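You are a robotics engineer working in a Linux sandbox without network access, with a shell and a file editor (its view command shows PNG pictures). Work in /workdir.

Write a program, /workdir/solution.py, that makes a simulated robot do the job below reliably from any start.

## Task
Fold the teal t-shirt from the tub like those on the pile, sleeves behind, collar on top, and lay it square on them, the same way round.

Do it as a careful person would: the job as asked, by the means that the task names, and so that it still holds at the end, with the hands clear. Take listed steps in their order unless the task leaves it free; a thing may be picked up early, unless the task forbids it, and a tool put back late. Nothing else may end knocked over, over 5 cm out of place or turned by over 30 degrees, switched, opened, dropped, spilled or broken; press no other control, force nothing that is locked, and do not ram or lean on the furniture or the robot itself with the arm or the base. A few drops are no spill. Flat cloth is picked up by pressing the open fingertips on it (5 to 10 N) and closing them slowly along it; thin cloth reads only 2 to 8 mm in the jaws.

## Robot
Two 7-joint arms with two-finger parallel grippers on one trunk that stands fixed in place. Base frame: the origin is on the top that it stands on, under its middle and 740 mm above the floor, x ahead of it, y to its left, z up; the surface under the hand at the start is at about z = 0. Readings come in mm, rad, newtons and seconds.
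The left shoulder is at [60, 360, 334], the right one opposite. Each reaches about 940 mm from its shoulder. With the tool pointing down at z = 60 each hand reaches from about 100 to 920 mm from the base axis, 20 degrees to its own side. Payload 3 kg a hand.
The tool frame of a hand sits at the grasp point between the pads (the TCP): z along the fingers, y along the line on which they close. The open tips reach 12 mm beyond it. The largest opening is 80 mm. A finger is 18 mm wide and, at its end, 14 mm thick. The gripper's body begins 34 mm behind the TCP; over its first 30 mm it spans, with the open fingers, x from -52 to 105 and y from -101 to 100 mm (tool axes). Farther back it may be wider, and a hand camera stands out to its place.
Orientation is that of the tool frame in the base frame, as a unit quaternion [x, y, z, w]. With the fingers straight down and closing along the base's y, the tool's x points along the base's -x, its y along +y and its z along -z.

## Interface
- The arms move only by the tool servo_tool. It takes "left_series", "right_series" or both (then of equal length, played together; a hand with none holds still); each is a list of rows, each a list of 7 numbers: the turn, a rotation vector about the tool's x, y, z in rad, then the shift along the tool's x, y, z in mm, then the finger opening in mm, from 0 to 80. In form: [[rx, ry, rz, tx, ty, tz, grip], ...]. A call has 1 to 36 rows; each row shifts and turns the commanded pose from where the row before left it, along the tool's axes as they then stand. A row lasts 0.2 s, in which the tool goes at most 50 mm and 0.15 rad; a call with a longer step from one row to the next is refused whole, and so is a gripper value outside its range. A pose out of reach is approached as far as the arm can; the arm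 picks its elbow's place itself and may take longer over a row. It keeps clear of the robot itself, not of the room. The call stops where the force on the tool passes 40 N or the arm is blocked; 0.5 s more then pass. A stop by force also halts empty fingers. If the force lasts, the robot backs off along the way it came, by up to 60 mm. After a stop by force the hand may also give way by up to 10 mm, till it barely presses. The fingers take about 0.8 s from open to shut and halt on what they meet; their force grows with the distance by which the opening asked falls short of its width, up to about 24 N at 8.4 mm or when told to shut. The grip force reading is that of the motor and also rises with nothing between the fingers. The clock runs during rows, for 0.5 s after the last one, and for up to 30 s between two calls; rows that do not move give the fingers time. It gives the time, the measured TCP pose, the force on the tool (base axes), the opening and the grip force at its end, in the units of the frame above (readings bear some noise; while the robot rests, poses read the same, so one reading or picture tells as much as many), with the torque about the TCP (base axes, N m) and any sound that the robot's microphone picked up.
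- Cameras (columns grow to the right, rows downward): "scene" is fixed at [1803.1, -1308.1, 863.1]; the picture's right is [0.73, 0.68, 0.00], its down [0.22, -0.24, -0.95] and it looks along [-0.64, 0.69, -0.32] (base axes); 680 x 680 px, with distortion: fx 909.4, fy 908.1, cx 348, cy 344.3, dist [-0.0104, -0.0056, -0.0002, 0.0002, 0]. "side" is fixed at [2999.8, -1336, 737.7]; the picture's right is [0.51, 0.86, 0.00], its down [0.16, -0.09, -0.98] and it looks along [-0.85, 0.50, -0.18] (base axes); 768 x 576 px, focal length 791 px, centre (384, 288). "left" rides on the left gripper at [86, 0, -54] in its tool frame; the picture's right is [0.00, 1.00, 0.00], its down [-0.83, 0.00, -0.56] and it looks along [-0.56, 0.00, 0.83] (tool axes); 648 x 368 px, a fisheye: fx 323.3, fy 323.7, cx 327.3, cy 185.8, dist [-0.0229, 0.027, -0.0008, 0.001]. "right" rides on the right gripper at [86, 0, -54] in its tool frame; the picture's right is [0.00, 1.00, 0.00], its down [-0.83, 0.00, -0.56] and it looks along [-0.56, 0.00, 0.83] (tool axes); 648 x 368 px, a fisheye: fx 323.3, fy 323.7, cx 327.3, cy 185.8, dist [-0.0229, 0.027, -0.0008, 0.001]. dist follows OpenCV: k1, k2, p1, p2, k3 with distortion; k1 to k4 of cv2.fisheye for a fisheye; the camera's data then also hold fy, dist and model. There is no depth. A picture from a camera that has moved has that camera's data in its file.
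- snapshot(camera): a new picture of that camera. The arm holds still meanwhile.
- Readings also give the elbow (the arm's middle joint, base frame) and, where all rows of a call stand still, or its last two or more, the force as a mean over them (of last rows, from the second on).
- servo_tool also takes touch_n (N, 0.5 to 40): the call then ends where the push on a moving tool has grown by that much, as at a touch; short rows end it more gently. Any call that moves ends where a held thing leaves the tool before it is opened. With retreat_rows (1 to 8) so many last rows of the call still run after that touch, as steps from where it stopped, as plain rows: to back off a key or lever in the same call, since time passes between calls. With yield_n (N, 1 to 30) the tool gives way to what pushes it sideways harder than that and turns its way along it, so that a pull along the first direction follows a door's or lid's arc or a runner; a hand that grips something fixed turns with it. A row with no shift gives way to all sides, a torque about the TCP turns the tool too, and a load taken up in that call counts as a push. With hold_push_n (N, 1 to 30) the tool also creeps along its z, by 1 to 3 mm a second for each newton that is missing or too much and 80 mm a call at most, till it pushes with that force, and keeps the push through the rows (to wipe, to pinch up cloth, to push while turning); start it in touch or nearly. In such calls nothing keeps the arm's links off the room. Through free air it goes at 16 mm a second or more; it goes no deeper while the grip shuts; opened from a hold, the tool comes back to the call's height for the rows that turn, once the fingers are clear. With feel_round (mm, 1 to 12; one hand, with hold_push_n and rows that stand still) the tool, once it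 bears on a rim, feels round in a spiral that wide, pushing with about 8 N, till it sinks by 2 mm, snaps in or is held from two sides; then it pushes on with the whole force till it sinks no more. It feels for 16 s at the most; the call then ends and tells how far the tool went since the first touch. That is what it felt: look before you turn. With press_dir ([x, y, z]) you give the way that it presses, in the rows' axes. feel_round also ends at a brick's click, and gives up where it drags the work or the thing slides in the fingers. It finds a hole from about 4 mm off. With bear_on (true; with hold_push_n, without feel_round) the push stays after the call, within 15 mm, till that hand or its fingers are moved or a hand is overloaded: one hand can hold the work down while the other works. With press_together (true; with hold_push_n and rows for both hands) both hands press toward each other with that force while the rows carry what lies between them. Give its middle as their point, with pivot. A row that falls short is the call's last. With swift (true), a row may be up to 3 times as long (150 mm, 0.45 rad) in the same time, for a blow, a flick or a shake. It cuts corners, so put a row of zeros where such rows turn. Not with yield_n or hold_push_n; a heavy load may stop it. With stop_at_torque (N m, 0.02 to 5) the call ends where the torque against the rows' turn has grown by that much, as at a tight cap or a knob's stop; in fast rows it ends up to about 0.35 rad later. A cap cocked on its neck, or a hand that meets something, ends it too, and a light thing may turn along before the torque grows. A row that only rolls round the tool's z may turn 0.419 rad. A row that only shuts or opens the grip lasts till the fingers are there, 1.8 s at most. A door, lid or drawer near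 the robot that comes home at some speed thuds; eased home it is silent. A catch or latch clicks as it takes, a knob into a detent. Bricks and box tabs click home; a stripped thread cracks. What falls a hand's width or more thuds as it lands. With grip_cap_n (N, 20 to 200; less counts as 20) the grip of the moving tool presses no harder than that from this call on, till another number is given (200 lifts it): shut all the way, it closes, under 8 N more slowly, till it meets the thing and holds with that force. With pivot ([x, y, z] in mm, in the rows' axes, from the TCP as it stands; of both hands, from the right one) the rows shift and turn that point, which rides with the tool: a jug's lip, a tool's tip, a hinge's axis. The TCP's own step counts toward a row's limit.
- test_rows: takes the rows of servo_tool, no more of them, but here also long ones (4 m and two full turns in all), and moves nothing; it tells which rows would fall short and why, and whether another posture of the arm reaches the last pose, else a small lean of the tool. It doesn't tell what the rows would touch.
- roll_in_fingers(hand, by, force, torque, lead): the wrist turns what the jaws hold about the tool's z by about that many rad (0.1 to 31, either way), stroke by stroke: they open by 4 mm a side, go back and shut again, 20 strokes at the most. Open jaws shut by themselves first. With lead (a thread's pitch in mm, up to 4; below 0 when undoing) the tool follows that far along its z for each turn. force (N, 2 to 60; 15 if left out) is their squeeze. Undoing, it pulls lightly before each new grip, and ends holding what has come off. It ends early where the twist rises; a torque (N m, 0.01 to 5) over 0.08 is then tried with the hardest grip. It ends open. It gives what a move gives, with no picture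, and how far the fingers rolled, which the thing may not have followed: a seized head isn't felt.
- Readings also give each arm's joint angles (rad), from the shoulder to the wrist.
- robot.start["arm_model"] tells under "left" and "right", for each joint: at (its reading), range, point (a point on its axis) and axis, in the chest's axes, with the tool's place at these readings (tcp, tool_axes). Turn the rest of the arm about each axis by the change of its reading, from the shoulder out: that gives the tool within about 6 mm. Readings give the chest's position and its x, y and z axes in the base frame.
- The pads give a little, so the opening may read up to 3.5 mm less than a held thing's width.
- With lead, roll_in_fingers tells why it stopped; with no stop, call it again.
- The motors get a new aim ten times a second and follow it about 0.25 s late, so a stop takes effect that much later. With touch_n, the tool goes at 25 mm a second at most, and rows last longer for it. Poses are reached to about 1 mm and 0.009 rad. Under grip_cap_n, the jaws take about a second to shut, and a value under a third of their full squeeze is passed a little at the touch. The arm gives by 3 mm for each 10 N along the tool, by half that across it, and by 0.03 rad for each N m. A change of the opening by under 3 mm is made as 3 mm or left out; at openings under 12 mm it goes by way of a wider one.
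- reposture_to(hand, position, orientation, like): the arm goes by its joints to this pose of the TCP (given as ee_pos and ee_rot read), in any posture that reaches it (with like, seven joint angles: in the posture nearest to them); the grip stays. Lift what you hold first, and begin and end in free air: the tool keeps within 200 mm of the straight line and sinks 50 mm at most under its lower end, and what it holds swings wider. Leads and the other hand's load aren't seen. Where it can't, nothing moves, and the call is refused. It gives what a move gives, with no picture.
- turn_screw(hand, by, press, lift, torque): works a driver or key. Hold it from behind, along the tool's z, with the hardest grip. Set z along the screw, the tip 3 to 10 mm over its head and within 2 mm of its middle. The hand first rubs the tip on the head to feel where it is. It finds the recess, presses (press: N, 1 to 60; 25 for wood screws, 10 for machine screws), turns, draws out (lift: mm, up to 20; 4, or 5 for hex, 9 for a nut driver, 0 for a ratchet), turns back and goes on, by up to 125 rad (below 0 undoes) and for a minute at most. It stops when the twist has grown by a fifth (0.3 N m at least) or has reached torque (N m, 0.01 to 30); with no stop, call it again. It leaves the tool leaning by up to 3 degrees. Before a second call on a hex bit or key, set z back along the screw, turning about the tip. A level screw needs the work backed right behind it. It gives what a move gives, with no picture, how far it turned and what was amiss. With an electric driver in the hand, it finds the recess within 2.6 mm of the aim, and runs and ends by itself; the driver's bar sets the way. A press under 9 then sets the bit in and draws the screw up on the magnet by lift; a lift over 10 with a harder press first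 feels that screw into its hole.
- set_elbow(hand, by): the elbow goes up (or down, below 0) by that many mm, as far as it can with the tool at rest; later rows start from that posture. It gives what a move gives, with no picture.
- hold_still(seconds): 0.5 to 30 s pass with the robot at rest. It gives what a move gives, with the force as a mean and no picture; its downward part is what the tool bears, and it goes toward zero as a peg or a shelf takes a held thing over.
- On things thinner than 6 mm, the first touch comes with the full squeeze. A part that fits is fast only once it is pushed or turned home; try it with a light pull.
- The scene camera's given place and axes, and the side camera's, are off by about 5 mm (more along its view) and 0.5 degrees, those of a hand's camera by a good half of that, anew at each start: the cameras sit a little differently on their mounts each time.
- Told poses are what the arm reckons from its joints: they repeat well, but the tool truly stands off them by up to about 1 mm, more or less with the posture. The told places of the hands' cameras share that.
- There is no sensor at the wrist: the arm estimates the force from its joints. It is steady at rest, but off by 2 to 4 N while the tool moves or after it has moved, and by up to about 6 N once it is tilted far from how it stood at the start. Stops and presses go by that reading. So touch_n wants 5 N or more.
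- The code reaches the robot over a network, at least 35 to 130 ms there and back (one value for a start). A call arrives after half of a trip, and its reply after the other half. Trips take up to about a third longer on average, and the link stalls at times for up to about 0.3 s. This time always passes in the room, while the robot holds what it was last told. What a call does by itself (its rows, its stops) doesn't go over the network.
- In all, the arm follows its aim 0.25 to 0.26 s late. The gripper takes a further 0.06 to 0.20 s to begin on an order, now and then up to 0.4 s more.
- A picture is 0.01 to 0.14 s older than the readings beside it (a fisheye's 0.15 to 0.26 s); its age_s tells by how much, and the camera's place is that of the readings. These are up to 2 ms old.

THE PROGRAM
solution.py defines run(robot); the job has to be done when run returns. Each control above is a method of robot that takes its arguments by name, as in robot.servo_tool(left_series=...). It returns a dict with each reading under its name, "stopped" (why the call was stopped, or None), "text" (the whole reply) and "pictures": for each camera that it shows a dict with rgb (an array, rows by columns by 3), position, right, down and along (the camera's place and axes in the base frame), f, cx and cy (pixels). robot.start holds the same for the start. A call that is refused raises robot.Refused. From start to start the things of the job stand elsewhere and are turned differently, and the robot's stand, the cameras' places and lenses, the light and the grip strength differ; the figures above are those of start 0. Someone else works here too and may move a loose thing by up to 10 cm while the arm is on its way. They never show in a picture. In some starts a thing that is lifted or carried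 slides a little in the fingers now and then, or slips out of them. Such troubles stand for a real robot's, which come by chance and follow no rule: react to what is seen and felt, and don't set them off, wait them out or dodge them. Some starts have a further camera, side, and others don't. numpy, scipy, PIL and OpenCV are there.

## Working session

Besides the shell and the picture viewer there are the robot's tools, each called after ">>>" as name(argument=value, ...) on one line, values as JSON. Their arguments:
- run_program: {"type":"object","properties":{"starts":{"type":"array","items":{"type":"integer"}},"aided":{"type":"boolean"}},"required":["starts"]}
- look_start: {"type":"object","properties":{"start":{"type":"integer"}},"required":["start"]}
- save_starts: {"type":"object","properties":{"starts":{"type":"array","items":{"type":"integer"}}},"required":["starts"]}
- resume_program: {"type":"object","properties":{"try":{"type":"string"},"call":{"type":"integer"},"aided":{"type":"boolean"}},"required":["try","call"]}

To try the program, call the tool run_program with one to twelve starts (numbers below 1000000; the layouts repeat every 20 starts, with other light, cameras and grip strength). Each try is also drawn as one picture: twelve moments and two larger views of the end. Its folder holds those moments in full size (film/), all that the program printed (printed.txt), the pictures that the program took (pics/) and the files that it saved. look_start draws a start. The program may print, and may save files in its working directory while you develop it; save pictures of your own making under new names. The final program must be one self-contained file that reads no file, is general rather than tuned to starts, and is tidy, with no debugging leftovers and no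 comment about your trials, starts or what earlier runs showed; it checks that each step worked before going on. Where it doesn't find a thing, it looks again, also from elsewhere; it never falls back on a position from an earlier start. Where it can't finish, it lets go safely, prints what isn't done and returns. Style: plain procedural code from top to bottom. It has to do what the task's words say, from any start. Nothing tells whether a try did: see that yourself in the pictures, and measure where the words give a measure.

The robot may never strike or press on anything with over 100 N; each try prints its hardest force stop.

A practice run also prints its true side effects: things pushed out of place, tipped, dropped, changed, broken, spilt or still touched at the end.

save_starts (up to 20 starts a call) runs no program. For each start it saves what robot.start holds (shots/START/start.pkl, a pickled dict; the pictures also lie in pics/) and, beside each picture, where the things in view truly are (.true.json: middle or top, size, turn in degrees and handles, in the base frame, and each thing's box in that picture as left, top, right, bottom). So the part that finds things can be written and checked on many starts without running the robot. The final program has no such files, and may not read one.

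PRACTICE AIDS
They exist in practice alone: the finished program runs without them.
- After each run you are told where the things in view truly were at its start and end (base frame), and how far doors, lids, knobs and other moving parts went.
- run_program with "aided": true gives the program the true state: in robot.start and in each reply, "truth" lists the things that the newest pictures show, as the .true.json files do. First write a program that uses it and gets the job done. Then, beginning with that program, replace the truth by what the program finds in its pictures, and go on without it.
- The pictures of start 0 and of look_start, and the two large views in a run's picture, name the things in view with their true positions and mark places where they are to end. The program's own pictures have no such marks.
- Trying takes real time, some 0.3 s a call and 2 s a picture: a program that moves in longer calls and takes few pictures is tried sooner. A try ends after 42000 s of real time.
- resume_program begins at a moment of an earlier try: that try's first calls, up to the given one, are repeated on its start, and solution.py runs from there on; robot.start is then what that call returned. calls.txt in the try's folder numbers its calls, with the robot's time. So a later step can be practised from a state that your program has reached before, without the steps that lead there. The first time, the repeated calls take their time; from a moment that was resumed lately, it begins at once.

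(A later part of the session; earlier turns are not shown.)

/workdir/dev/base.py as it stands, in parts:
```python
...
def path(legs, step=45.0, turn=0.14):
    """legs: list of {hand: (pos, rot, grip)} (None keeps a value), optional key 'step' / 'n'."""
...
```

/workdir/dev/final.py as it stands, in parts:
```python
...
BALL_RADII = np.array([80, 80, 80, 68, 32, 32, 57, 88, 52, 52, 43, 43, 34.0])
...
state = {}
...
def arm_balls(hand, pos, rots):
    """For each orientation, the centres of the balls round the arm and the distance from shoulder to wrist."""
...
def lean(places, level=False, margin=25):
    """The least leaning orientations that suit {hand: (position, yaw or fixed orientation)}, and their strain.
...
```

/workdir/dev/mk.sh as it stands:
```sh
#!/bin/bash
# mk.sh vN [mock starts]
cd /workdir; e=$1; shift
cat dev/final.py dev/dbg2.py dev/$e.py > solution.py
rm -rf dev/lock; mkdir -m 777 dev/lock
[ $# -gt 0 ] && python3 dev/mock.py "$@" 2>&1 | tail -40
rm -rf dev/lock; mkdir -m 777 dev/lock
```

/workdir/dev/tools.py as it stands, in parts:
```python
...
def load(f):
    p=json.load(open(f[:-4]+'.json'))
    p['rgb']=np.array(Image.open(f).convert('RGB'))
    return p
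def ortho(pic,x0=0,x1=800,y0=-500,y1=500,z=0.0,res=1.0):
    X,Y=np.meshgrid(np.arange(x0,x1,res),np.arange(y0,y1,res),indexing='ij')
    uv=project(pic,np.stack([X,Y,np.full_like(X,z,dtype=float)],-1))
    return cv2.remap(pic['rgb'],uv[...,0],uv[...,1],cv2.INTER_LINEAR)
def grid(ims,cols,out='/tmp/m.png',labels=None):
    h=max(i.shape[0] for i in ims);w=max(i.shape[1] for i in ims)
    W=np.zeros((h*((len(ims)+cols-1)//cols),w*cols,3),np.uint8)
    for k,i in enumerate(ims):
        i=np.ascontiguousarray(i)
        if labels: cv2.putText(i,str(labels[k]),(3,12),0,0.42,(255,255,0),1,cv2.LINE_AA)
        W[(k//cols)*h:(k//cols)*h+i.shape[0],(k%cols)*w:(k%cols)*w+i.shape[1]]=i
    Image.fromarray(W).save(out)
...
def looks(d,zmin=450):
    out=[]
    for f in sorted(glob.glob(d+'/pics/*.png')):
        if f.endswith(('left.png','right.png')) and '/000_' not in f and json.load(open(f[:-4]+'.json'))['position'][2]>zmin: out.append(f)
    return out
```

```bash
cd /workdir; dev/mk.sh v17
```

```text
(no output)
```

>>> run_program(starts=[143,163,126,146,131,151,136,156,129,133,134,128], aided=true)

```text
start 143: the program ran to its end; ended at 189 s after 98 calls; force stops 0; side effects: none; picture: runs/017_start143/film.png
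truly, at the start (base frame, mm): teal t-shirt middle [477.0, -22.0, 31.0], its own corners (two of the hem, then the upper outer ends) [[461.0, 8.0, 8.0], [458.0, -19.0, 1.0], [400.0, -92.0, 1.0], [572.0, 19.0, 2.0]], the middle of its top edge [501.0, -63.0, 2.0], 22% lying open; white washing tub middle [482.0, 256.0, 35.0], turned 89.0 degrees; folded teal t-shirt middle [484.0, -475.0, 31.0], turned 91.0 degrees; folded teal t-shirt middle [485.0, -478.0, 10.0], turned 89.0 degrees
truly, at the end (base frame, mm): teal t-shirt middle [497.0, -475.0, 55.0], its own corners (two of the hem, then the upper outer ends) [[400.0, -508.0, 47.0], [411.0, -425.0, 50.0], [455.0, -478.0, 47.0], [431.0, -445.0, 61.0]], the middle of its top edge [392.0, -477.0, 43.0], 27% lying open; folded teal t-shirt middle [484.0, -475.0, 31.0], turned 91.0 degrees; folded teal t-shirt middle [485.0, -478.0, 10.0], turned 89.0 degrees; white linen tray middle [385.0, -540.0, -170.0], turned 90.0 degrees
VARIANT far 1
The shirt is folded and lies on the pile.

start 163: the program ran to its end; ended at 192 s after 102 calls; force stops 1, the hardest at 40 N; side effects: none; picture: runs/017_start163/film.png
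truly, at the start (base frame, mm): teal t-shirt middle [477.0, -22.0, 31.0], its own corners (two of the hem, then the upper outer ends) [[461.0, 8.0, 8.0], [458.0, -19.0, 1.0], [400.0, -92.0, 1.0], [572.0, 19.0, 2.0]], the middle of its top edge [501.0, -63.0, 2.0], 22% lying open; white washing tub middle [482.0, 256.0, 35.0], turned 89.0 degrees; folded teal t-shirt middle [484.0, -475.0, 31.0], turned 91.0 degrees; folded teal t-shirt middle [485.0, -478.0, 10.0], turned 89.0 degrees
truly, at the end (base frame, mm): teal t-shirt middle [492.0, -475.0, 55.0], its own corners (two of the hem, then the upper outer ends) [[393.0, -503.0, 54.0], [389.0, -430.0, 56.0], [424.0, -503.0, 54.0], [437.0, -452.0, 58.0]], the middle of its top edge [399.0, -446.0, 54.0], 25% lying open; folded teal t-shirt middle [486.0, -475.0, 31.0], turned 91.0 degrees; folded teal t-shirt middle [486.0, -478.0, 10.0], turned 89.0 degrees; white linen tray middle [385.0, -540.0, -170.0], turned 90.0 degrees
VARIANT far 0
The shirt is folded and lies on the pile.

start 126: the program ran to its end; ended at 188 s after 98 calls; force stops 0; side effects: none; picture: runs/017_start126/film.png
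truly, at the start (base frame, mm): teal t-shirt middle [566.0, 47.0, 31.0], its own corners (two of the hem, then the upper outer ends) [[544.0, 73.0, 8.0], [547.0, 46.0, 1.0], [506.0, -38.0, 1.0], [650.0, 107.0, 2.0]], the middle of its top edge [598.0, 11.0, 2.0], 21% lying open; white washing tub middle [529.0, 312.0, 35.0], turned 90.0 degrees; folded teal t-shirt middle [527.0, -419.0, 31.0], turned 91.0 degrees; folded teal t-shirt middle [528.0, -423.0, 10.0], turned 89.0 degrees
truly, at the end (base frame, mm): teal t-shirt middle [529.0, -425.0, 55.0], its own corners (two of the hem, then the upper outer ends) [[425.0, -467.0, 50.0], [415.0, -375.0, 53.0], [490.0, -441.0, 49.0], [477.0, -412.0, 69.0]], the middle of its top edge [436.0, -431.0, 48.0], 26% lying open; folded teal t-shirt middle [527.0, -419.0, 31.0], turned 91.0 degrees; folded teal t-shirt middle [528.0, -423.0, 10.0], turned 89.0 degrees; white linen tray middle [435.0, -490.0, -170.0], turned 90.0 degrees
VARIANT far 1
The shirt is folded and lies on the pile.

start 146: the program ran to its end; ended at 192 s after 100 calls; force stops 0; side effects: none; picture: runs/017_start146/film.png
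truly, at the start (base frame, mm): teal t-shirt middle [566.0, 47.0, 31.0], its own corners (two of the hem, then the upper outer ends) [[544.0, 73.0, 8.0], [547.0, 46.0, 1.0], [506.0, -38.0, 1.0], [650.0, 107.0, 2.0]], the middle of its top edge [598.0, 11.0, 2.0], 21% lying open; white washing tub middle [529.0, 312.0, 35.0], turned 90.0 degrees; folded teal t-shirt middle [527.0, -419.0, 31.0], turned 91.0 degrees; folded teal t-shirt middle [528.0, -423.0, 10.0], turned 89.0 degrees
truly, at the end (base frame, mm): teal t-shirt middle [526.0, -416.0, 54.0], its own corners (two of the hem, then the upper outer ends) [[413.0, -474.0, 61.0], [412.0, -348.0, 55.0], [479.0, -423.0, 47.0], [468.0, -387.0, 53.0]], the middle of its top edge [432.0, -394.0, 47.0], 29% lying open; folded teal t-shirt middle [527.0, -419.0, 31.0], turned 91.0 degrees; folded teal t-shirt middle [528.0, -423.0, 10.0], turned 89.0 degrees; white linen tray middle [435.0, -490.0, -170.0], turned 90.0 degrees
VARIANT far 0
A step failed: the folded shirt juts out over the pile by 36 mm
Not done: the shirt isn't folded neatly on the pile: the folded shirt juts out over the pile by 36 mm

start 131: the program ran to its end; ended at 173 s after 90 calls; force stops 1, the hardest at 70 N; side effects: none; picture: runs/017_start131/film.png
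truly, at the start (base frame, mm): teal t-shirt middle [479.0, 24.0, 31.0], its own corners (two of the hem, then the upper outer ends) [[473.0, 58.0, 8.0], [462.0, 33.0, 1.0], [386.0, -21.0, 1.0], [582.0, 36.0, 2.0]], the middle of its top edge [490.0, -22.0, 2.0], 21% lying open; white washing tub middle [431.0, 308.0, 35.0], turned 89.0 degrees; folded teal t-shirt middle [434.0, -425.0, 31.0], turned 91.0 degrees; folded teal t-shirt middle [435.0, -428.0, 10.0], turned 89.0 degrees
truly, at the end (base frame, mm): teal t-shirt middle [444.0, -423.0, 54.0], its own corners (two of the hem, then the upper outer ends) [[350.0, -460.0, 51.0], [366.0, -345.0, 58.0], [391.0, -446.0, 49.0], [382.0, -375.0, 54.0]], the middle of its top edge [337.0, -407.0, 43.0], 27% lying open; folded teal t-shirt middle [434.0, -425.0, 31.0], turned 91.0 degrees; folded teal t-shirt middle [435.0, -428.0, 10.0], turned 89.0 degrees; white washing tub middle [431.0, 308.0, 35.0], turned 89.0 degrees
VARIANT far 0
The shirt is folded and lies on the pile.

start 151: the program ran to its end; ended at 182 s after 90 calls; force stops 1, the hardest at 40 N; side effects: none; picture: runs/017_start151/film.png
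truly, at the start (base frame, mm): teal t-shirt middle [479.0, 24.0, 31.0], its own corners (two of the hem, then the upper outer ends) [[473.0, 58.0, 8.0], [462.0, 33.0, 1.0], [386.0, -21.0, 1.0], [582.0, 36.0, 2.0]], the middle of its top edge [490.0, -22.0, 2.0], 21% lying open; white washing tub middle [431.0, 308.0, 35.0], turned 89.0 degrees; folded teal t-shirt middle [434.0, -425.0, 31.0], turned 91.0 degrees; folded teal t-shirt middle [435.0, -428.0, 10.0], turned 89.0 degrees
truly, at the end (base frame, mm): teal t-shirt middle [437.0, -427.0, 55.0], its own corners (two of the hem, then the upper outer ends) [[340.0, -475.0, 50.0], [335.0, -390.0, 51.0], [381.0, -446.0, 60.0], [382.0, -386.0, 65.0]], the middle of its top edge [334.0, -406.0, 55.0], 27% lying open; folded teal t-shirt middle [434.0, -425.0, 31.0], turned 91.0 degrees; folded teal t-shirt middle [435.0, -428.0, 10.0], turned 89.0 degrees; white linen tray middle [335.0, -490.0, -170.0], turned 90.0 degrees; white washing tub middle [431.0, 308.0, 35.0], turned 89.0 degrees
VARIANT far 1
The shirt is folded and lies on the pile.

start 136: the program ran to its end; ended at 223 s after 120 calls; force stops 1, the hardest at 40 N; side effects: none; picture: runs/017_start136/film.png
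truly, at the start (base frame, mm): teal t-shirt middle [405.0, 307.0, 31.0], its own corners (two of the hem, then the upper outer ends) [[387.0, 336.0, 8.0], [386.0, 309.0, 1.0], [332.0, 233.0, 1.0], [497.0, 353.0, 2.0]], the middle of its top edge [431.0, 267.0, 2.0], 21% lying open; white washing tub middle [390.0, 560.0, 35.0], turned 90.0 degrees; folded teal t-shirt middle [384.0, -175.0, 31.0], turned 91.0 degrees; folded teal t-shirt middle [385.0, -178.0, 10.0], turned 89.0 degrees
truly, at the end (base frame, mm): teal t-shirt middle [475.0, 124.0, 15.0], its own corners (two of the hem, then the upper outer ends) [[465.0, -30.0, 25.0], [452.0, 280.0, 17.0], [447.0, 302.0, 19.0], [454.0, -53.0, 1.0]], the middle of its top edge [407.0, 126.0, 2.0], 37% lying open; folded teal t-shirt middle [384.0, -175.0, 31.0], turned 91.0 degrees; folded teal t-shirt middle [385.0, -178.0, 10.0], turned 89.0 degrees; white washing tub middle [390.0, 560.0, 35.0], turned 90.0 degrees
VARIANT close 0
A step failed: a move stopped in row 19 (left hand): the arm was blocked (arm near the other arm); the commanded pose is now the measured one
Not done: the shirt didn't come to lie flat, so it isn't folded

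start 156: the program ran to its end; ended at 202 s after 103 calls; force stops 1, the hardest at 57 N; side effects: none; picture: runs/017_start156/film.png
truly, at the start (base frame, mm): teal t-shirt middle [405.0, 307.0, 31.0], its own corners (two of the hem, then the upper outer ends) [[387.0, 336.0, 8.0], [386.0, 309.0, 1.0], [332.0, 233.0, 1.0], [497.0, 353.0, 2.0]], the middle of its top edge [431.0, 267.0, 2.0], 21% lying open; white washing tub middle [390.0, 560.0, 35.0], turned 90.0 degrees; folded teal t-shirt middle [384.0, -175.0, 31.0], turned 91.0 degrees; folded teal t-shirt middle [385.0, -178.0, 10.0], turned 89.0 degrees
truly, at the end (base frame, mm): teal t-shirt middle [407.0, 154.0, 15.0], its own corners (two of the hem, then the upper outer ends) [[510.0, 138.0, 2.0], [497.0, 177.0, 1.0], [364.0, 157.0, 4.0], [386.0, 22.0, 1.0]], the middle of its top edge [278.0, 151.0, 2.0], 35% lying open; folded teal t-shirt middle [383.0, -175.0, 31.0], turned 91.0 degrees; folded teal t-shirt middle [385.0, -178.0, 10.0], turned 89.0 degrees; white washing tub middle [390.0, 560.0, 35.0], turned 90.0 degrees; white linen tray middle [285.0, -240.0, -170.0], turned 90.0 degrees
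VARIANT close 1
A step failed: a move stopped in row 20 (left hand): the arm was blocked (arm near the other arm); the commanded pose is now the measured one
A step failed: a move stopped in row 4 (left hand): the arm was blocked (arm near the other arm); the commanded pose is now the measured one
Not done: the shirt isn't folded neatly on the pile: a move stopped in row 4 (left hand): the arm was blocked (arm near the other arm); the commanded pose is now the measured one

start 129: the program ran to its end; ended at 172 s after 90 calls; force stops 0; side effects: none; picture: runs/017_start129/film.png
truly, at the start (base frame, mm): teal t-shirt middle [506.0, 125.0, 31.0], its own corners (two of the hem, then the upper outer ends) [[491.0, 156.0, 8.0], [487.0, 129.0, 1.0], [427.0, 57.0, 1.0], [602.0, 163.0, 2.0]], the middle of its top edge [528.0, 83.0, 2.0], 22% lying open; white washing tub middle [554.0, 403.0, 35.0], turned 89.0 degrees; folded teal t-shirt middle [534.0, -325.0, 31.0], turned 91.0 degrees; folded teal t-shirt middle [535.0, -328.0, 10.0], turned 89.0 degrees
truly, at the end (base frame, mm): teal t-shirt middle [515.0, -10.0, 5.0], its own corners (two of the hem, then the upper outer ends) [[665.0, -170.0, 17.0], [652.0, 104.0, 6.0], [418.0, 215.0, 5.0], [422.0, -229.0, 2.0]], the middle of its top edge [317.0, -2.0, 2.0], 85% lying open; folded teal t-shirt middle [534.0, -325.0, 31.0], turned 91.0 degrees; folded teal t-shirt middle [535.0, -328.0, 10.0], turned 89.0 degrees; white linen tray middle [435.0, -390.0, -170.0], turned 90.0 degrees; white washing tub middle [554.0, 403.0, 35.0], turned 89.0 degrees
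VARIANT std 1
A step failed: forced slip
The shirt is folded and lies on the pile.

start 133: the program ran to its end; ended at 238 s after 116 calls; force stops 0; side effects: none; picture: runs/017_start133/film.png
truly, at the start (base frame, mm): teal t-shirt middle [493.0, 148.0, 31.0], its own corners (two of the hem, then the upper outer ends) [[489.0, 182.0, 8.0], [477.0, 158.0, 1.0], [397.0, 109.0, 1.0], [597.0, 155.0, 2.0]], the middle of its top edge [502.0, 102.0, 2.0], 21% lying open; white washing tub middle [533.0, 410.0, 35.0], turned 90.0 degrees; folded teal t-shirt middle [534.0, -325.0, 31.0], turned 91.0 degrees; folded teal t-shirt middle [535.0, -328.0, 10.0], turned 89.0 degrees
truly, at the end (base frame, mm): teal t-shirt middle [491.0, -24.0, 7.0], its own corners (two of the hem, then the upper outer ends) [[691.0, -192.0, 7.0], [686.0, 47.0, 19.0], [415.0, 187.0, 1.0], [405.0, -213.0, 1.0]], the middle of its top edge [350.0, -11.0, 2.0], 82% lying open; folded teal t-shirt middle [534.0, -325.0, 31.0], turned 91.0 degrees; folded teal t-shirt middle [535.0, -328.0, 10.0], turned 89.0 degrees; white linen tray middle [435.0, -390.0, -170.0], turned 90.0 degrees; white washing tub middle [533.0, 410.0, 35.0], turned 90.0 degrees
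VARIANT std 0
Not done: the shirt didn't come to lie flat, so it isn't folded

start 134: the program ran to its end; ended at 176 s after 90 calls; force stops 1, the hardest at 40 N; side effects: none; picture: runs/017_start134/film.png
truly, at the start (base frame, mm): teal t-shirt middle [463.0, 200.0, 31.0], its own corners (two of the hem, then the upper outer ends) [[454.0, 233.0, 8.0], [446.0, 207.0, 1.0], [375.0, 146.0, 1.0], [565.0, 223.0, 2.0]], the middle of its top edge [479.0, 155.0, 2.0], 21% lying open; white washing tub middle [498.0, 463.0, 35.0], turned 90.0 degrees; folded teal t-shirt middle [484.0, -275.0, 31.0], turned 91.0 degrees; folded teal t-shirt middle [485.0, -278.0, 10.0], turned 89.0 degrees
truly, at the end (base frame, mm): teal t-shirt middle [484.0, -277.0, 54.0], its own corners (two of the hem, then the upper outer ends) [[381.0, -338.0, 55.0], [377.0, -233.0, 48.0], [417.0, -286.0, 47.0], [435.0, -227.0, 72.0]], the middle of its top edge [377.0, -276.0, 49.0], 27% lying open; folded teal t-shirt middle [484.0, -275.0, 31.0], turned 91.0 degrees; folded teal t-shirt middle [485.0, -278.0, 10.0], turned 89.0 degrees; white washing tub middle [498.0, 463.0, 35.0], turned 90.0 degrees
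VARIANT mid 0
The shirt is folded and lies on the pile.

start 128: the program ran to its end; ended at 195 s after 101 calls; force stops 1, the hardest at 51 N; side effects: none; picture: runs/017_start128/film.png
truly, at the start (base frame, mm): teal t-shirt middle [500.0, 305.0, 31.0], its own corners (two of the hem, then the upper outer ends) [[498.0, 339.0, 8.0], [484.0, 315.0, 1.0], [402.0, 271.0, 1.0], [604.0, 304.0, 2.0]], the middle of its top edge [506.0, 257.0, 2.0], 21% lying open; folded teal t-shirt middle [484.0, -175.0, 31.0], turned 91.0 degrees; white washing tub middle [487.0, 570.0, 35.0], turned 91.0 degrees; folded teal t-shirt middle [485.0, -178.0, 10.0], turned 89.0 degrees
truly, at the end (base frame, mm): teal t-shirt middle [489.0, -175.0, 54.0], its own corners (two of the hem, then the upper outer ends) [[396.0, -244.0, 53.0], [398.0, -146.0, 50.0], [425.0, -209.0, 51.0], [433.0, -147.0, 63.0]], the middle of its top edge [387.0, -185.0, 43.0], 27% lying open; folded teal t-shirt middle [484.0, -175.0, 31.0], turned 91.0 degrees; folded teal t-shirt middle [485.0, -178.0, 10.0], turned 89.0 degrees; white washing tub middle [487.0, 570.0, 35.0], turned 91.0 degrees; white linen tray middle [385.0, -240.0, -170.0], turned 90.0 degrees
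VARIANT mid 1
The shirt is folded and lies on the pile.
```

```bash
cd /workdir; cat > dev/fin.py <<'EOF'
"""fin.py RUN [starts]: last top look and last oblique look of each try -> /tmp/m.png"""
import sys; sys.path.insert(0,'/workdir/dev')
from tools import *
run=sys.argv[1]; only=sys.argv[2:]
ds=[d for d in sorted(glob.glob(f'/workdir/runs/{run}_*'),key=lambda d:int(d.split('start')[-1])) if not only or d.split('start')[-1] in only]
ims=[];lab=[]
for d in ds:
    s=int(d.split('start')[-1].split('_')[0]); T=json.load(open(f'/workdir/shots/{s%20}/pics/000_scene.true.json'))['things']
    x,y=[t for t in T if t['name'].startswith('folded')][0]['centre'][:2]
    fs=looks(d,150); tops=[f for f in fs if 440<load(f)['position'][2]<540 and abs(load(f)['position'][1]-y)<70]
    if len(tops)<2: continue
    im=ortho(load(tops[-1]),x-160,x+140,y-140,y+140,z=52,res=1.0)[:300,:280].copy(); cv2.rectangle(im,(140-90,160-108),(140+90,160+108),(255,0,255),1)
    o=load(fs[-1])['rgb'][20:320,170:480]
    ims.append(np.hstack([im,o]) if not os.environ.get('TOP') else im); lab.append(f's{s} '+open(d+'/printed.txt').readline().strip()[8:26])
grid(ims,4 if os.environ.get('TOP') else 2,'/tmp/m.png',lab)
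EOF
python3 dev/fin.py 017; for d in runs/017_*; do echo "== $d"; grep -hE "survey|<overhang|<lay_on|widths|<fit|passed its|blocked|>draw" $d/log.txt | sed -e 's/survey.*top/top/' -e 's/<fit_shirt.*\]),/fit /' | cut -c1-170; done
```

```text
== runs/017_start126
    top 40.5
    fit 237,-0.522)
    fit 432,0.963)
    widths ((-89,88),(-86,87),(-81,84),(-84,83),(-82,81))
    <lay_on_pile 40
    >draw_forward ([528, -419],[-1, -02]) [216, 180] 40 43
    <overhang [3, -4, 2, 13]
== runs/017_start128
#t=15.5 r=89 move 35 {'touch_n': 7} row 27 (right hand): the force on the tool passed its limit at 51 N ( | l 380,479,421 F0,0,0 w80.0 f0 lean0 | r 483,-189,49 F-1,-1,3 w
    top 37.9
    fit 233,-0.522)
    fit 407,0.857)
    widths ((-82,81),(-82,81),(-78,82),(-80,79),(-81,78))
    <lay_on_pile 0
    <overhang [4, -1, 15, 18]
== runs/017_start129
    top 40
    fit 248,-0.51)
    fit 311,-0.219)
    fit 430,0.861)
    fit 404,0.82)
== runs/017_start131
#t=16.6 r=103 move 36 {'touch_n': 7} row 28 (right hand): the force on the tool passed its limit at 70 N ( | l 380,479,421 F2,0,0 w79.9 f0 lean0 | r 439,-444,50 F0,0,5 w0
    top 38.1
    fit 241,-0.518)
    fit 423,0.951)
    widths ((-88,87),(-86,85),(-82,84),(-81,81),(-82,79))
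    <lay_on_pile 0
    <overhang [7, 4, 25, 4]
== runs/017_start133
    top 41.6
    fit 238,-0.523)
    fit 382,0.705)
    fit 407,0.455)
== runs/017_start134
#t=16.4 r=103 move 35 {'touch_n': 7} row 27 (right hand): the force on the tool passed its limit at 40 N ( | l 379,479,419 F0,0,-1 w79.9 f0 lean0 | r 482,-289,50 F0,0,3 w
    top 38.6
    fit 244,-0.521)
    fit 416,0.896)
    widths ((-85,83),(-83,83),(-83,84),(-83,85),(-85,82))
    <lay_on_pile 0
    <overhang [12, -4, 14, 16]
== runs/017_start136
#t=15.6 r=99 move 35 {'touch_n': 7} row 28 (right hand): the force on the tool passed its limit at 40 N ( | l 380,479,420 F1,0,1 w79.9 f0 lean0 | r 382,-180,49 F0,0,5 w0.
    top 37.8
    fit 244,-0.507)
    fit 419,0.933)
    widths ((-86,82),(-86,87),(-87,88),(-90,89),(-91,91))
#t=160.0 r=5473 move 20 {} row 19 (left hand): the arm was blocked (arm near the other arm); the | l 371,208,91 F0,0,1 w43.7 f0 lean8 | r 379,99,90 F0,1,0 w43.7 f0 lean0
    !pinch a move stopped in row 19 (left hand): the arm was blocked (arm near the other arm); the commanded pose is now the measur
    !take_strip a move stopped in row 19 (left hand): the arm was blocked (arm near the other arm); the commanded pose is now the measur
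    !lay_on_pile a move stopped in row 19 (left hand): the arm was blocked (arm near the other arm); the commanded pose is now the measur
    fit 421,0.0668)
== runs/017_start143
    top 38.8
    fit 246,-0.506)
    fit 436,0.991)
    widths ((-89,90),(-90,91),(-89,88),(-87,88),(-86,89))
    <lay_on_pile 90
    >draw_forward ([487, -474],[-1, -02]) [221, 182] 90 93
    <overhang [-4, 9, 20, 4]
== runs/017_start146
    top 39.5
    fit 235,-0.539)
    fit 414,0.934)
    widths ((-87,88),(-85,84),(-83,82),(-82,82),(-80,81))
    <lay_on_pile 60
    >draw_forward ([530, -418],[-1, -03]) [215, 178] 60 63
    <overhang [7, -4, 36, 11]
== runs/017_start151
#t=16.6 r=105 move 35 {'touch_n': 7} row 27 (right hand): the force on the tool passed its limit at 40 N ( | l 379,480,420 F-1,1,0 w80.0 f0 lean0 | r 429,-453,50 F0,-1,3 
    top 38.5
    fit 236,-0.536)
    fit 413,0.898)
    widths ((-85,84),(-85,84),(-81,84),(-80,80),(-82,76))
    <lay_on_pile 0
    <overhang [6, -0, 18, 8]
== runs/017_start156
#t=15.6 r=88 move 35 {'touch_n': 7} row 27 (right hand): the force on the tool passed its limit at 57 N ( | l 380,479,420 F-1,0,0 w79.9 f0 lean0 | r 385,-183,50 F-3,0,4 w
    top 38.3
    fit 250,-0.503)
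    fit 429,0.969)
    widths ((-87,87),(-87,87),(-86,88),(-85,85),(-89,87))
#t=170.4 r=5385 move 20 {} row 20 (left hand): the arm was blocked (arm near the other arm); the | l 371,190,57 F-1,0,-1 w43.7 f0 lean8 | r 378,82,55 F-1,1,0 w43.7 f0 lea
    !pinch a move stopped in row 20 (left hand): the arm was blocked (arm near the other arm); the commanded pose is now the measur
    !take_strip a move stopped in row 20 (left hand): the arm was blocked (arm near the other arm); the commanded pose is now the measur
    !lay_on_pile a move stopped in row 20 (left hand): the arm was blocked (arm near the other arm); the commanded pose is now the measur
    fit 437,0.0868)
#t=189.1 r=5807 move 14 {} row 4 (left hand): the arm was blocked (arm near the other arm); the  | l 187,201,46 F-1,0,0 w5.7 f21 lean25 | r 184,57,46 F0,1,-1 w3.4 f23 lea
    !stretch a move stopped in row 4 (left hand): the arm was blocked (arm near the other arm); the commanded pose is now the measure
    !shake_out a move stopped in row 4 (left hand): the arm was blocked (arm near the other arm); the commanded pose is now the measure
== runs/017_start163
#t=16.3 r=92 move 35 {'touch_n': 7} row 27 (right hand): the force on the tool passed its limit at 40 N ( | l 380,480,419 F0,0,0 w80.0 f0 lean0 | r 486,-507,51 F0,0,0 w0.
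    top 39.3
    fit 246,-0.512)
    fit 420,0.93)
    widths ((-85,86),(-86,84),(-82,84),(-82,84),(-83,82))
    <lay_on_pile 90
    >draw_forward ([485, -479],[-1, -02]) [217, 181] 90 93
    <overhang [-3, 5, 14, 6]
```

View /tmp/m.png

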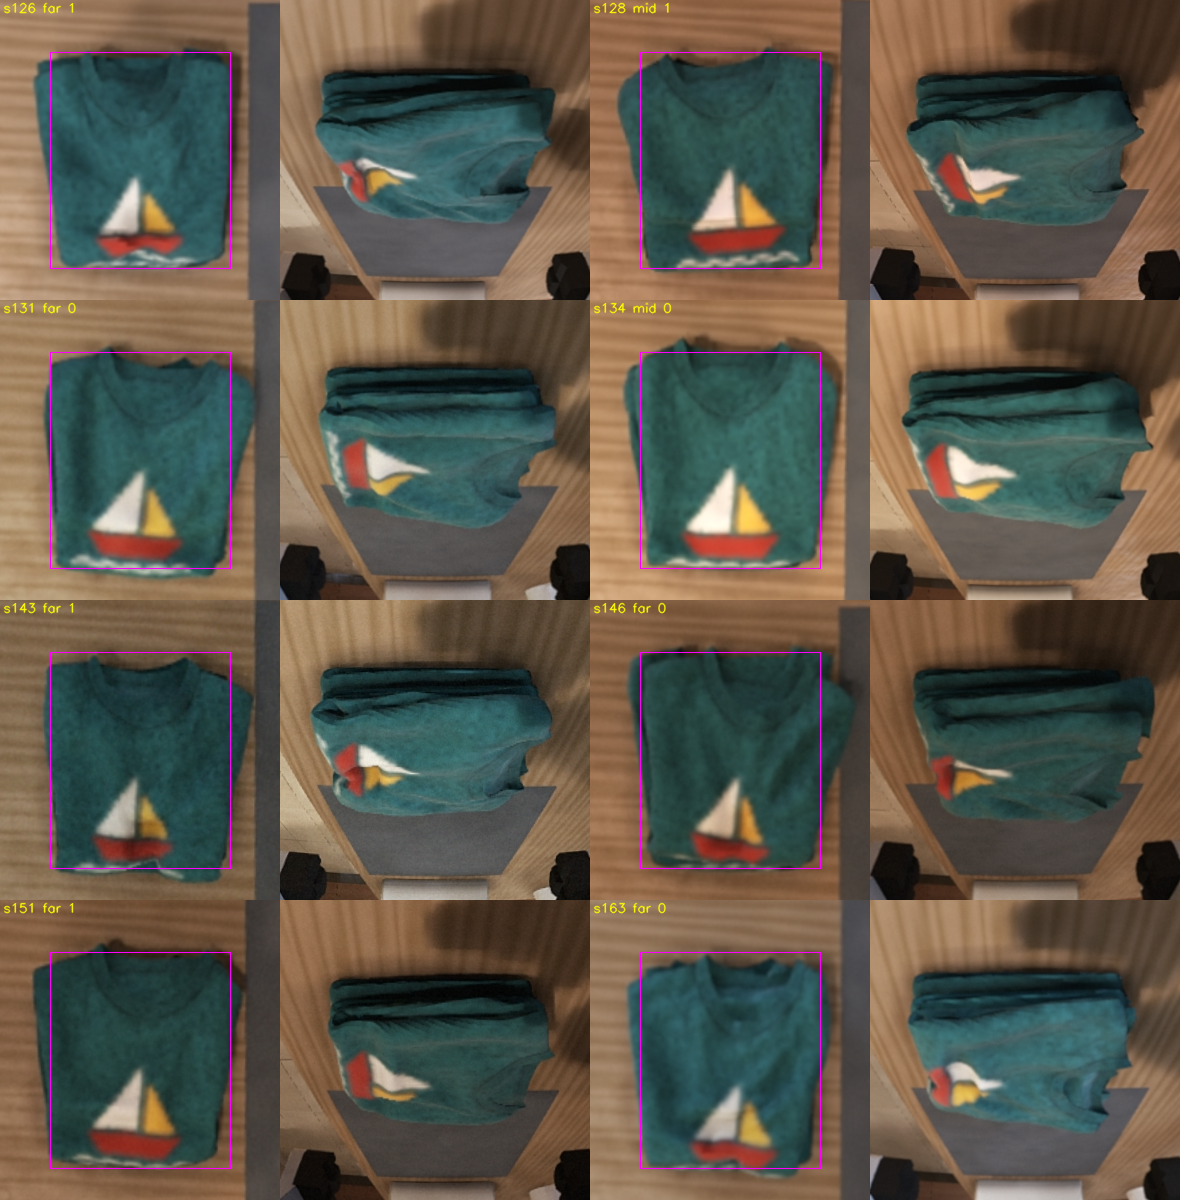

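```bash
cd /workdir; cat > dev/stages.py <<'EOF'
"""stages.py RUN res first last starts: maps of the mat looks (python slice of them) -> /tmp/m.png"""
import sys,re; sys.path.insert(0,'/workdir/dev')
from tools import *
run,res,a,b=sys.argv[1],float(sys.argv[2]),int(sys.argv[3]),int(sys.argv[4]); ims=[];lab=[]; n=b-a
for s in sys.argv[5:]:
    d=f'/workdir/runs/{run}_start{s}'; T=json.load(open(f'/workdir/shots/{int(s)%20}/pics/000_scene.true.json'))['things']
    px,py=[t for t in T if t['name'].startswith('folded')][0]['centre'][:2]; e=px+175
    fs=[f for f in looks(d,545)][a:b or None]
    for k in range(n):
        ims.append(ortho(load(fs[k]),e-520,e+50,py+70,py+650,z=4,res=res) if k<len(fs) else np.zeros((9,9,3),np.uint8)); lab.append(f's{s} '+os.path.basename(fs[k])[:-4] if k<len(fs) else '')
grid(ims,int(os.environ.get('C',n)),'/tmp/m.png',lab)
EOF
python3 dev/stages.py 017 2.7 -7 0 129 133 136 156; grep -E "passed|blocked" -m1 -B4 runs/017_start136/log.txt | cut -c1-220 | tail -3; grep -A3 ">take_strip" runs/017_start1{36,56,34}/log.txt | cut -c1-260; grep -n -B1 -A1 "160\.\|159\." runs/017_start136/calls.txt | cut -c1-200 | head; head -c 600 shots/14/pics/000_scene.true.json; python3 -c "
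import json
for t in json.load(open('/workdir/shots/14/pics/000_scene.true.json'))['things']:
    if 'folded' in t['name']: print(t)"
```

```text
    truth {centre:(405,307,31),top_z:101,own_corners:((387,336,8),(386,309,1),(332,233,1),(497,353,2)),lies_open:0.21,neck:(431,267,2)}
#t=9.5 r=58 move 14 {}  | l 380,479,420 F1,0,1 w79.9 f0 lean0 | r 383,-177,119 F0,0,-1 w0.0 f17 lean0
#t=15.6 r=99 move 35 {'touch_n': 7} row 28 (right hand): the force on the tool passed its limit at 40 N ( | l 380,479,420 F1,0,1 w79.9 f0 lean0 | r 382,-180,49 F0,0,5 w0.5 f1 lean0
runs/017_start136/log.txt:    >take_strip
runs/017_start136/log.txt-    >pinch {left:([370, 210],-85.8),right:([378, 100],94.2)}
runs/017_start136/log.txt-#t=160.0 r=5473 move 20 {} row 19 (left hand): the arm was blocked (arm near the other arm); the | l 371,208,91 F0,0,1 w43.7 f0 lean8 | r 379,99,90 F0,1,0 w43.7 f0 lean0
runs/017_start136/log.txt-    !pinch a move stopped in row 19 (left hand): the arm was blocked (arm near the other arm); the commanded pose is now the measur
--
runs/017_start156/log.txt:    >take_strip
runs/017_start156/log.txt-    >pinch {left:([370, 192],-86.5),right:([377, 82],93.5)}
runs/017_start156/log.txt-#t=170.4 r=5385 move 20 {} row 20 (left hand): the arm was blocked (arm near the other arm); the | l 371,190,57 F-1,0,-1 w43.7 f0 lean8 | r 378,82,55 F-1,1,0 w43.7 f0 lean0
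runs/017_start156/log.txt-    !pinch a move stopped in row 20 (left hand): the arm was blocked (arm near the other arm); the commanded pose is now the measur
--
runs/017_start134/log.txt:    >take_strip
runs/017_start134/log.txt-    >pinch {left:([460, 78],-95.4),right:([450, -31],84.6)}
runs/017_start134/log.txt-#t=151.9 r=5186 move 21 {}  | l 458,78,18 F0,0,0 w44.0 f0 lean8 | r 449,-30,19 F0,0,1 w43.8 f0 lean0
runs/017_start134/log.txt-#t=154.7 r=5349 move 5 {'hold_push_n': 8, 'grip_cap_n': 20}  | l 458,78,17 F0,-1,8 w5.5 f15 lean7 | r 449,-29,17 F0,1,7 w7.1 f17 lean0
83-83 155.4 s test_rows
84:84 160.0 s servo_tool
85:85 160.8 s servo_tool
86-86 161.5 s servo_tool
{"time_s": 0.0, "things": [{"name": "teal t-shirt", "centre": [463.0, 200.0, 31.0], "corners": [[446.0, 290.0, 74.0], [355.0, 134.0, 2.0], [509.0, 105.0, 1.0], [546.0, 294.0, 19.0]], "top_z": 101.0, "own_corners": [[454.0, 233.0, 8.0], [446.0, 207.0, 1.0], [375.0, 146.0, 1.0], [565.0, 223.0, 2.0]], "lies_open": 0.21, "neck": [479.0, 155.0, 2.0], "box": [307, 386, 377, 423]}, {"name": "white washing tub", "centre": [498.0, 463.0, 35.0], "size": [230.0, 300.0, 70.0], "yaw": 90.0, "tilt": 0, "foot_top_z": [0.0, 70.0], "box": [221, 402, 352, 465]}, {"name": "folded teal t-shirt", "centre": [484.0,{'name': 'folded teal t-shirt', 'centre': [484.0, -275.0, 31.0], 'size': [189.0, 229.0, 21.0], 'yaw': 91.0, 'tilt': 0, 'foot_top_z': [21.0, 42.0], 'box': [347, 355, 418, 377]}
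```

View /tmp/m.png

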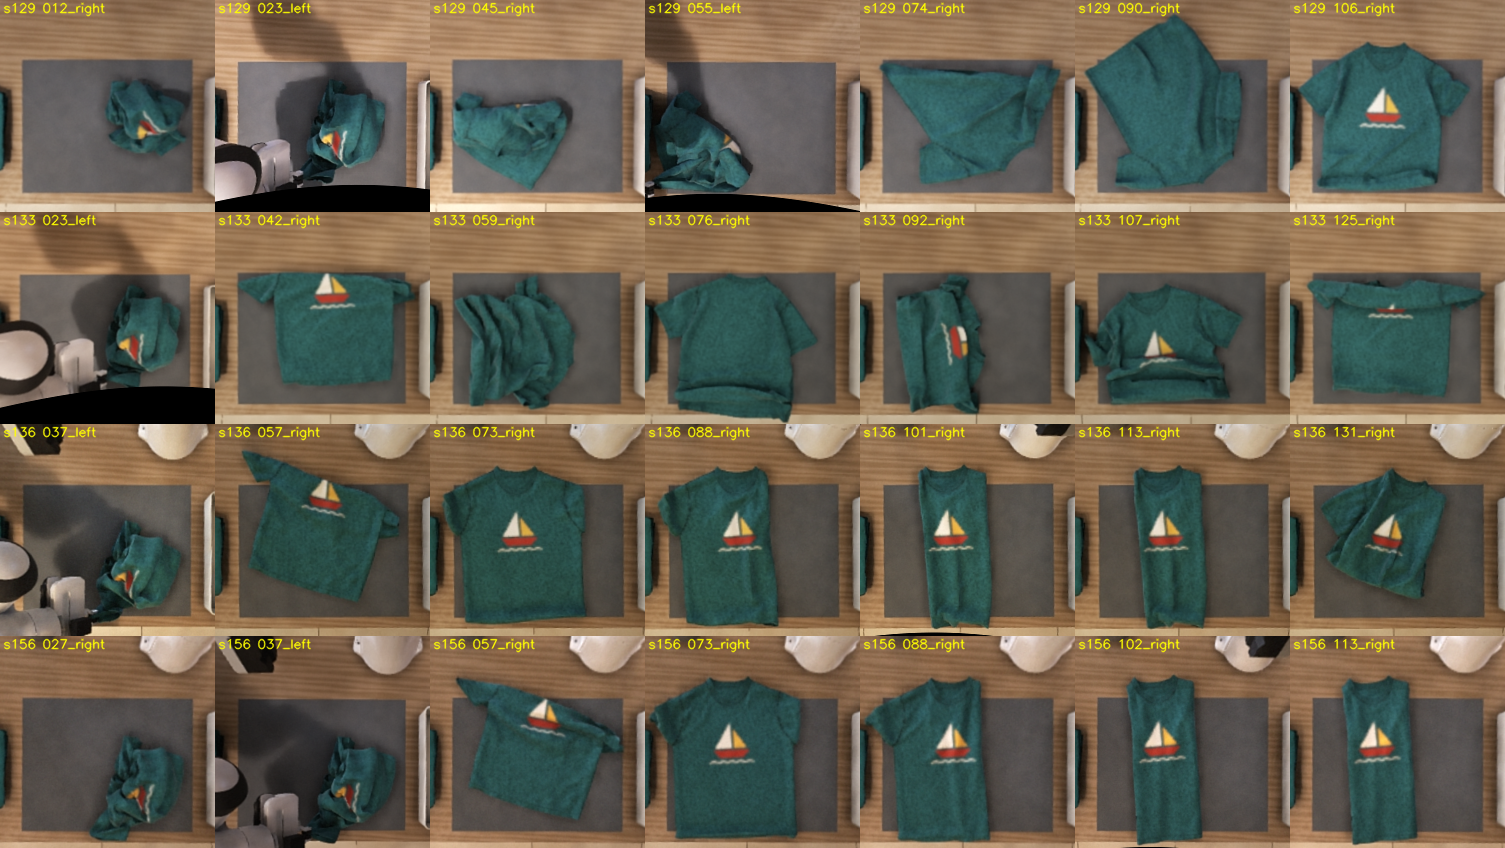

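```bash
cd /workdir; cat > /tmp/t4.py <<'EOF'
import sys,re,glob; sys.path.insert(0,'/workdir/dev')
import numpy as np, final as F
F.state['boxes']={}
def gap(P,R):
    a,b=(F.arm_balls(h,np.array(P[h],float),R[h])[0][0] for h in F.HANDS)
    g=np.linalg.norm(a[:,None]-b,axis=-1)-F.BALL_RADII[:,None]-F.BALL_RADII; i=np.unravel_index(g.argmin(),g.shape); return round(g.min()),tuple(map(int,i)),round(g[:10,:10].min())
for d in sorted(glob.glob('/workdir/runs/017_*')):
    m=re.search(r'>take_strip\n.*left:\(\[(\S+), (\S+)\],(\S+)\),right:\(\[(\S+), (\S+)\],(\S+)\)',open(d+'/log.txt').read())
    if not m: continue
    v=list(map(float,m.groups())); P={'left':[v[0],v[1],46],'right':[v[3],v[4],46]}; out=[]
    for mg in (25,35,45,55):
        R,c=F.lean({'left':(P['left'],v[2]),'right':(P['right'],v[5])},True,mg); out.append(([round(np.degrees(np.arccos(-R[h].apply(F.UP)[2]))) for h in F.HANDS],gap(P,R)))
    print(d[-3:],v[:2],*out)
EOF
python3 /tmp/t4.py; grep -B8 "189.1" runs/017_start156/log.txt | cut -c1-230; grep -c "    test" runs/017_*/log.txt; grep -h "    test" runs/017_*/log.txt | cut -c1-300 | head -5
```

```text
126 [498.0, -29.0] ([8, 0], (28, (9, 9), 28)) ([12, 0], (39, (10, 11), 39)) ([12, 8], (48, (10, 11), 60)) ([12, 16], (58, (10, 11), 79))
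128 [473.0, 162.0] ([8, 0], (27, (9, 9), 27)) ([12, 0], (38, (10, 11), 38)) ([12, 8], (48, (10, 11), 60)) ([12, 16], (57, (10, 11), 81))
131 [409.0, -54.0] ([8, 0], (28, (9, 9), 28)) ([12, 0], (39, (10, 11), 39)) ([12, 8], (49, (11, 10), 61)) ([12, 16], (58, (10, 11), 82))
134 [460.0, 78.0] ([8, 0], (27, (9, 9), 27)) ([12, 0], (38, (10, 11), 38)) ([12, 8], (48, (10, 11), 60)) ([12, 16], (57, (10, 11), 81))
136 [370.0, 210.0] ([8, 0], (28, (9, 9), 28)) ([8, 4], (39, (11, 10), 39)) ([12, 8], (49, (11, 10), 61)) ([12, 16], (58, (10, 11), 82))
143 [461.0, -100.0] ([8, 0], (28, (9, 9), 28)) ([12, 0], (39, (10, 11), 39)) ([12, 8], (48, (10, 11), 58)) ([12, 16], (58, (10, 11), 77))
146 [517.0, -45.0] ([8, 4], (34, (7, 6), 34)) ([12, 0], (35, (7, 6), 35)) ([16, 4], (48, (10, 11), 56)) ([16, 12], (58, (10, 11), 76))
151 [398.0, -57.0] ([8, 0], (28, (9, 9), 28)) ([12, 0], (39, (10, 11), 39)) ([12, 8], (49, (11, 10), 61)) ([12, 16], (58, (11, 10), 82))
156 [370.0, 192.0] ([8, 0], (28, (9, 9), 28)) ([12, 0], (39, (11, 10), 39)) ([12, 8], (49, (10, 11), 61)) ([12, 16], (58, (11, 10), 82))
#t=107.1 r=4062 move 16 {}  | l 378,480,420 F-1,-2,0 w79.9 f0 lean0 | r 313,99,615 F-1,0,0 w79.7 f0 lean24
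    snap right
    truth {centre:(356,125,4),top_z:34,own_corners:((574,-26,2),(569,295,6),(235,258,1),(247,-94,2)),lies_open:0.92,neck:(156,117,2)}
    shirt mask138904 print 6.96e+03 pilebox ([276, -282],[502, -88],38.3)
    >fit_shirt
    <fit_shirt (([580, 145],[-1, -06]),429,0.969)
    >fold_sides
    >pinch {left:([559, 216],-177),right:([191, 199],2.6)}
#t=115.8 r=4123 move 27 {}  | l 560,214,20 F-2,0,1 w40.0 f0 lean0 | r 189,198,18 F0,0,0 w39.5 f0 lean0
#t=119.0 r=4254 move 5 {'hold_push_n': 7, 'grip_cap_n': 20}  | l 560,215,15 F0,0,6 w5.2 f21 lean0 | r 189,199,14 F-1,1,6 w3.4 f23 lean0
--
    >pinch {left:([188, 200],-91.6),right:([184, 56],88.4)}
#t=184.3 r=5493 move 23 {}  | l 187,198,18 F-1,1,5 w40.0 f0 lean24 | r 183,55,18 F0,0,2 w39.8 f0 lean19
#t=187.3 r=5678 move 5 {'hold_push_n': 7, 'grip_cap_n': 20}  | l 188,198,17 F0,0,14 w5.9 f22 lean24 | r 182,56,18 F0,0,7 w3.6 f23 lean20
    <pinch True
    >shake_out
    >choose_lay
    <choose_lay ([260, 200],[-0.91, 0.42],65)
    >stretch
#t=189.1 r=5807 move 14 {} row 4 (left hand): the arm was blocked (arm near the other arm); the  | l 187,201,46 F-1,0,0 w5.7 f21 lean25 | r 184,57,46 F0,1,-1 w3.4 f23 lean10
runs/017_start126/log.txt:0
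runs/017_start128/log.txt:0
runs/017_start129/log.txt:0
runs/017_start131/log.txt:0
runs/017_start133/log.txt:0
runs/017_start134/log.txt:0
runs/017_start136/log.txt:0
runs/017_start143/log.txt:0
runs/017_start146/log.txt:0
runs/017_start151/log.txt:0
runs/017_start156/log.txt:0
runs/017_start163/log.txt:0/tmp/t4.py:12: RuntimeWarning: invalid value encountered in arccos
  R,c=F.lean({'left':(P['left'],v[2]),'right':(P['right'],v[5])},True,mg); out.append(([round(np.degrees(np.arccos(-R[h].apply(F.UP)[2]))) for h in F.HANDS],gap(P,R)))
Traceback (most recent call last):
  File "/tmp/t4.py", line 12, in <module>
    R,c=F.lean({'left':(P['left'],v[2]),'right':(P['right'],v[5])},True,mg); out.append(([round(np.degrees(np.arccos(-R[h].apply(F.UP)[2]))) for h in F.HANDS],gap(P,R)))
                                                                                          ~~~~~^^^^^^^^^^^^^^^^^^^^^^^^^^^^^^^^^^^^^^^^^^^^^
ValueError: cannot convert float NaN to integer
```

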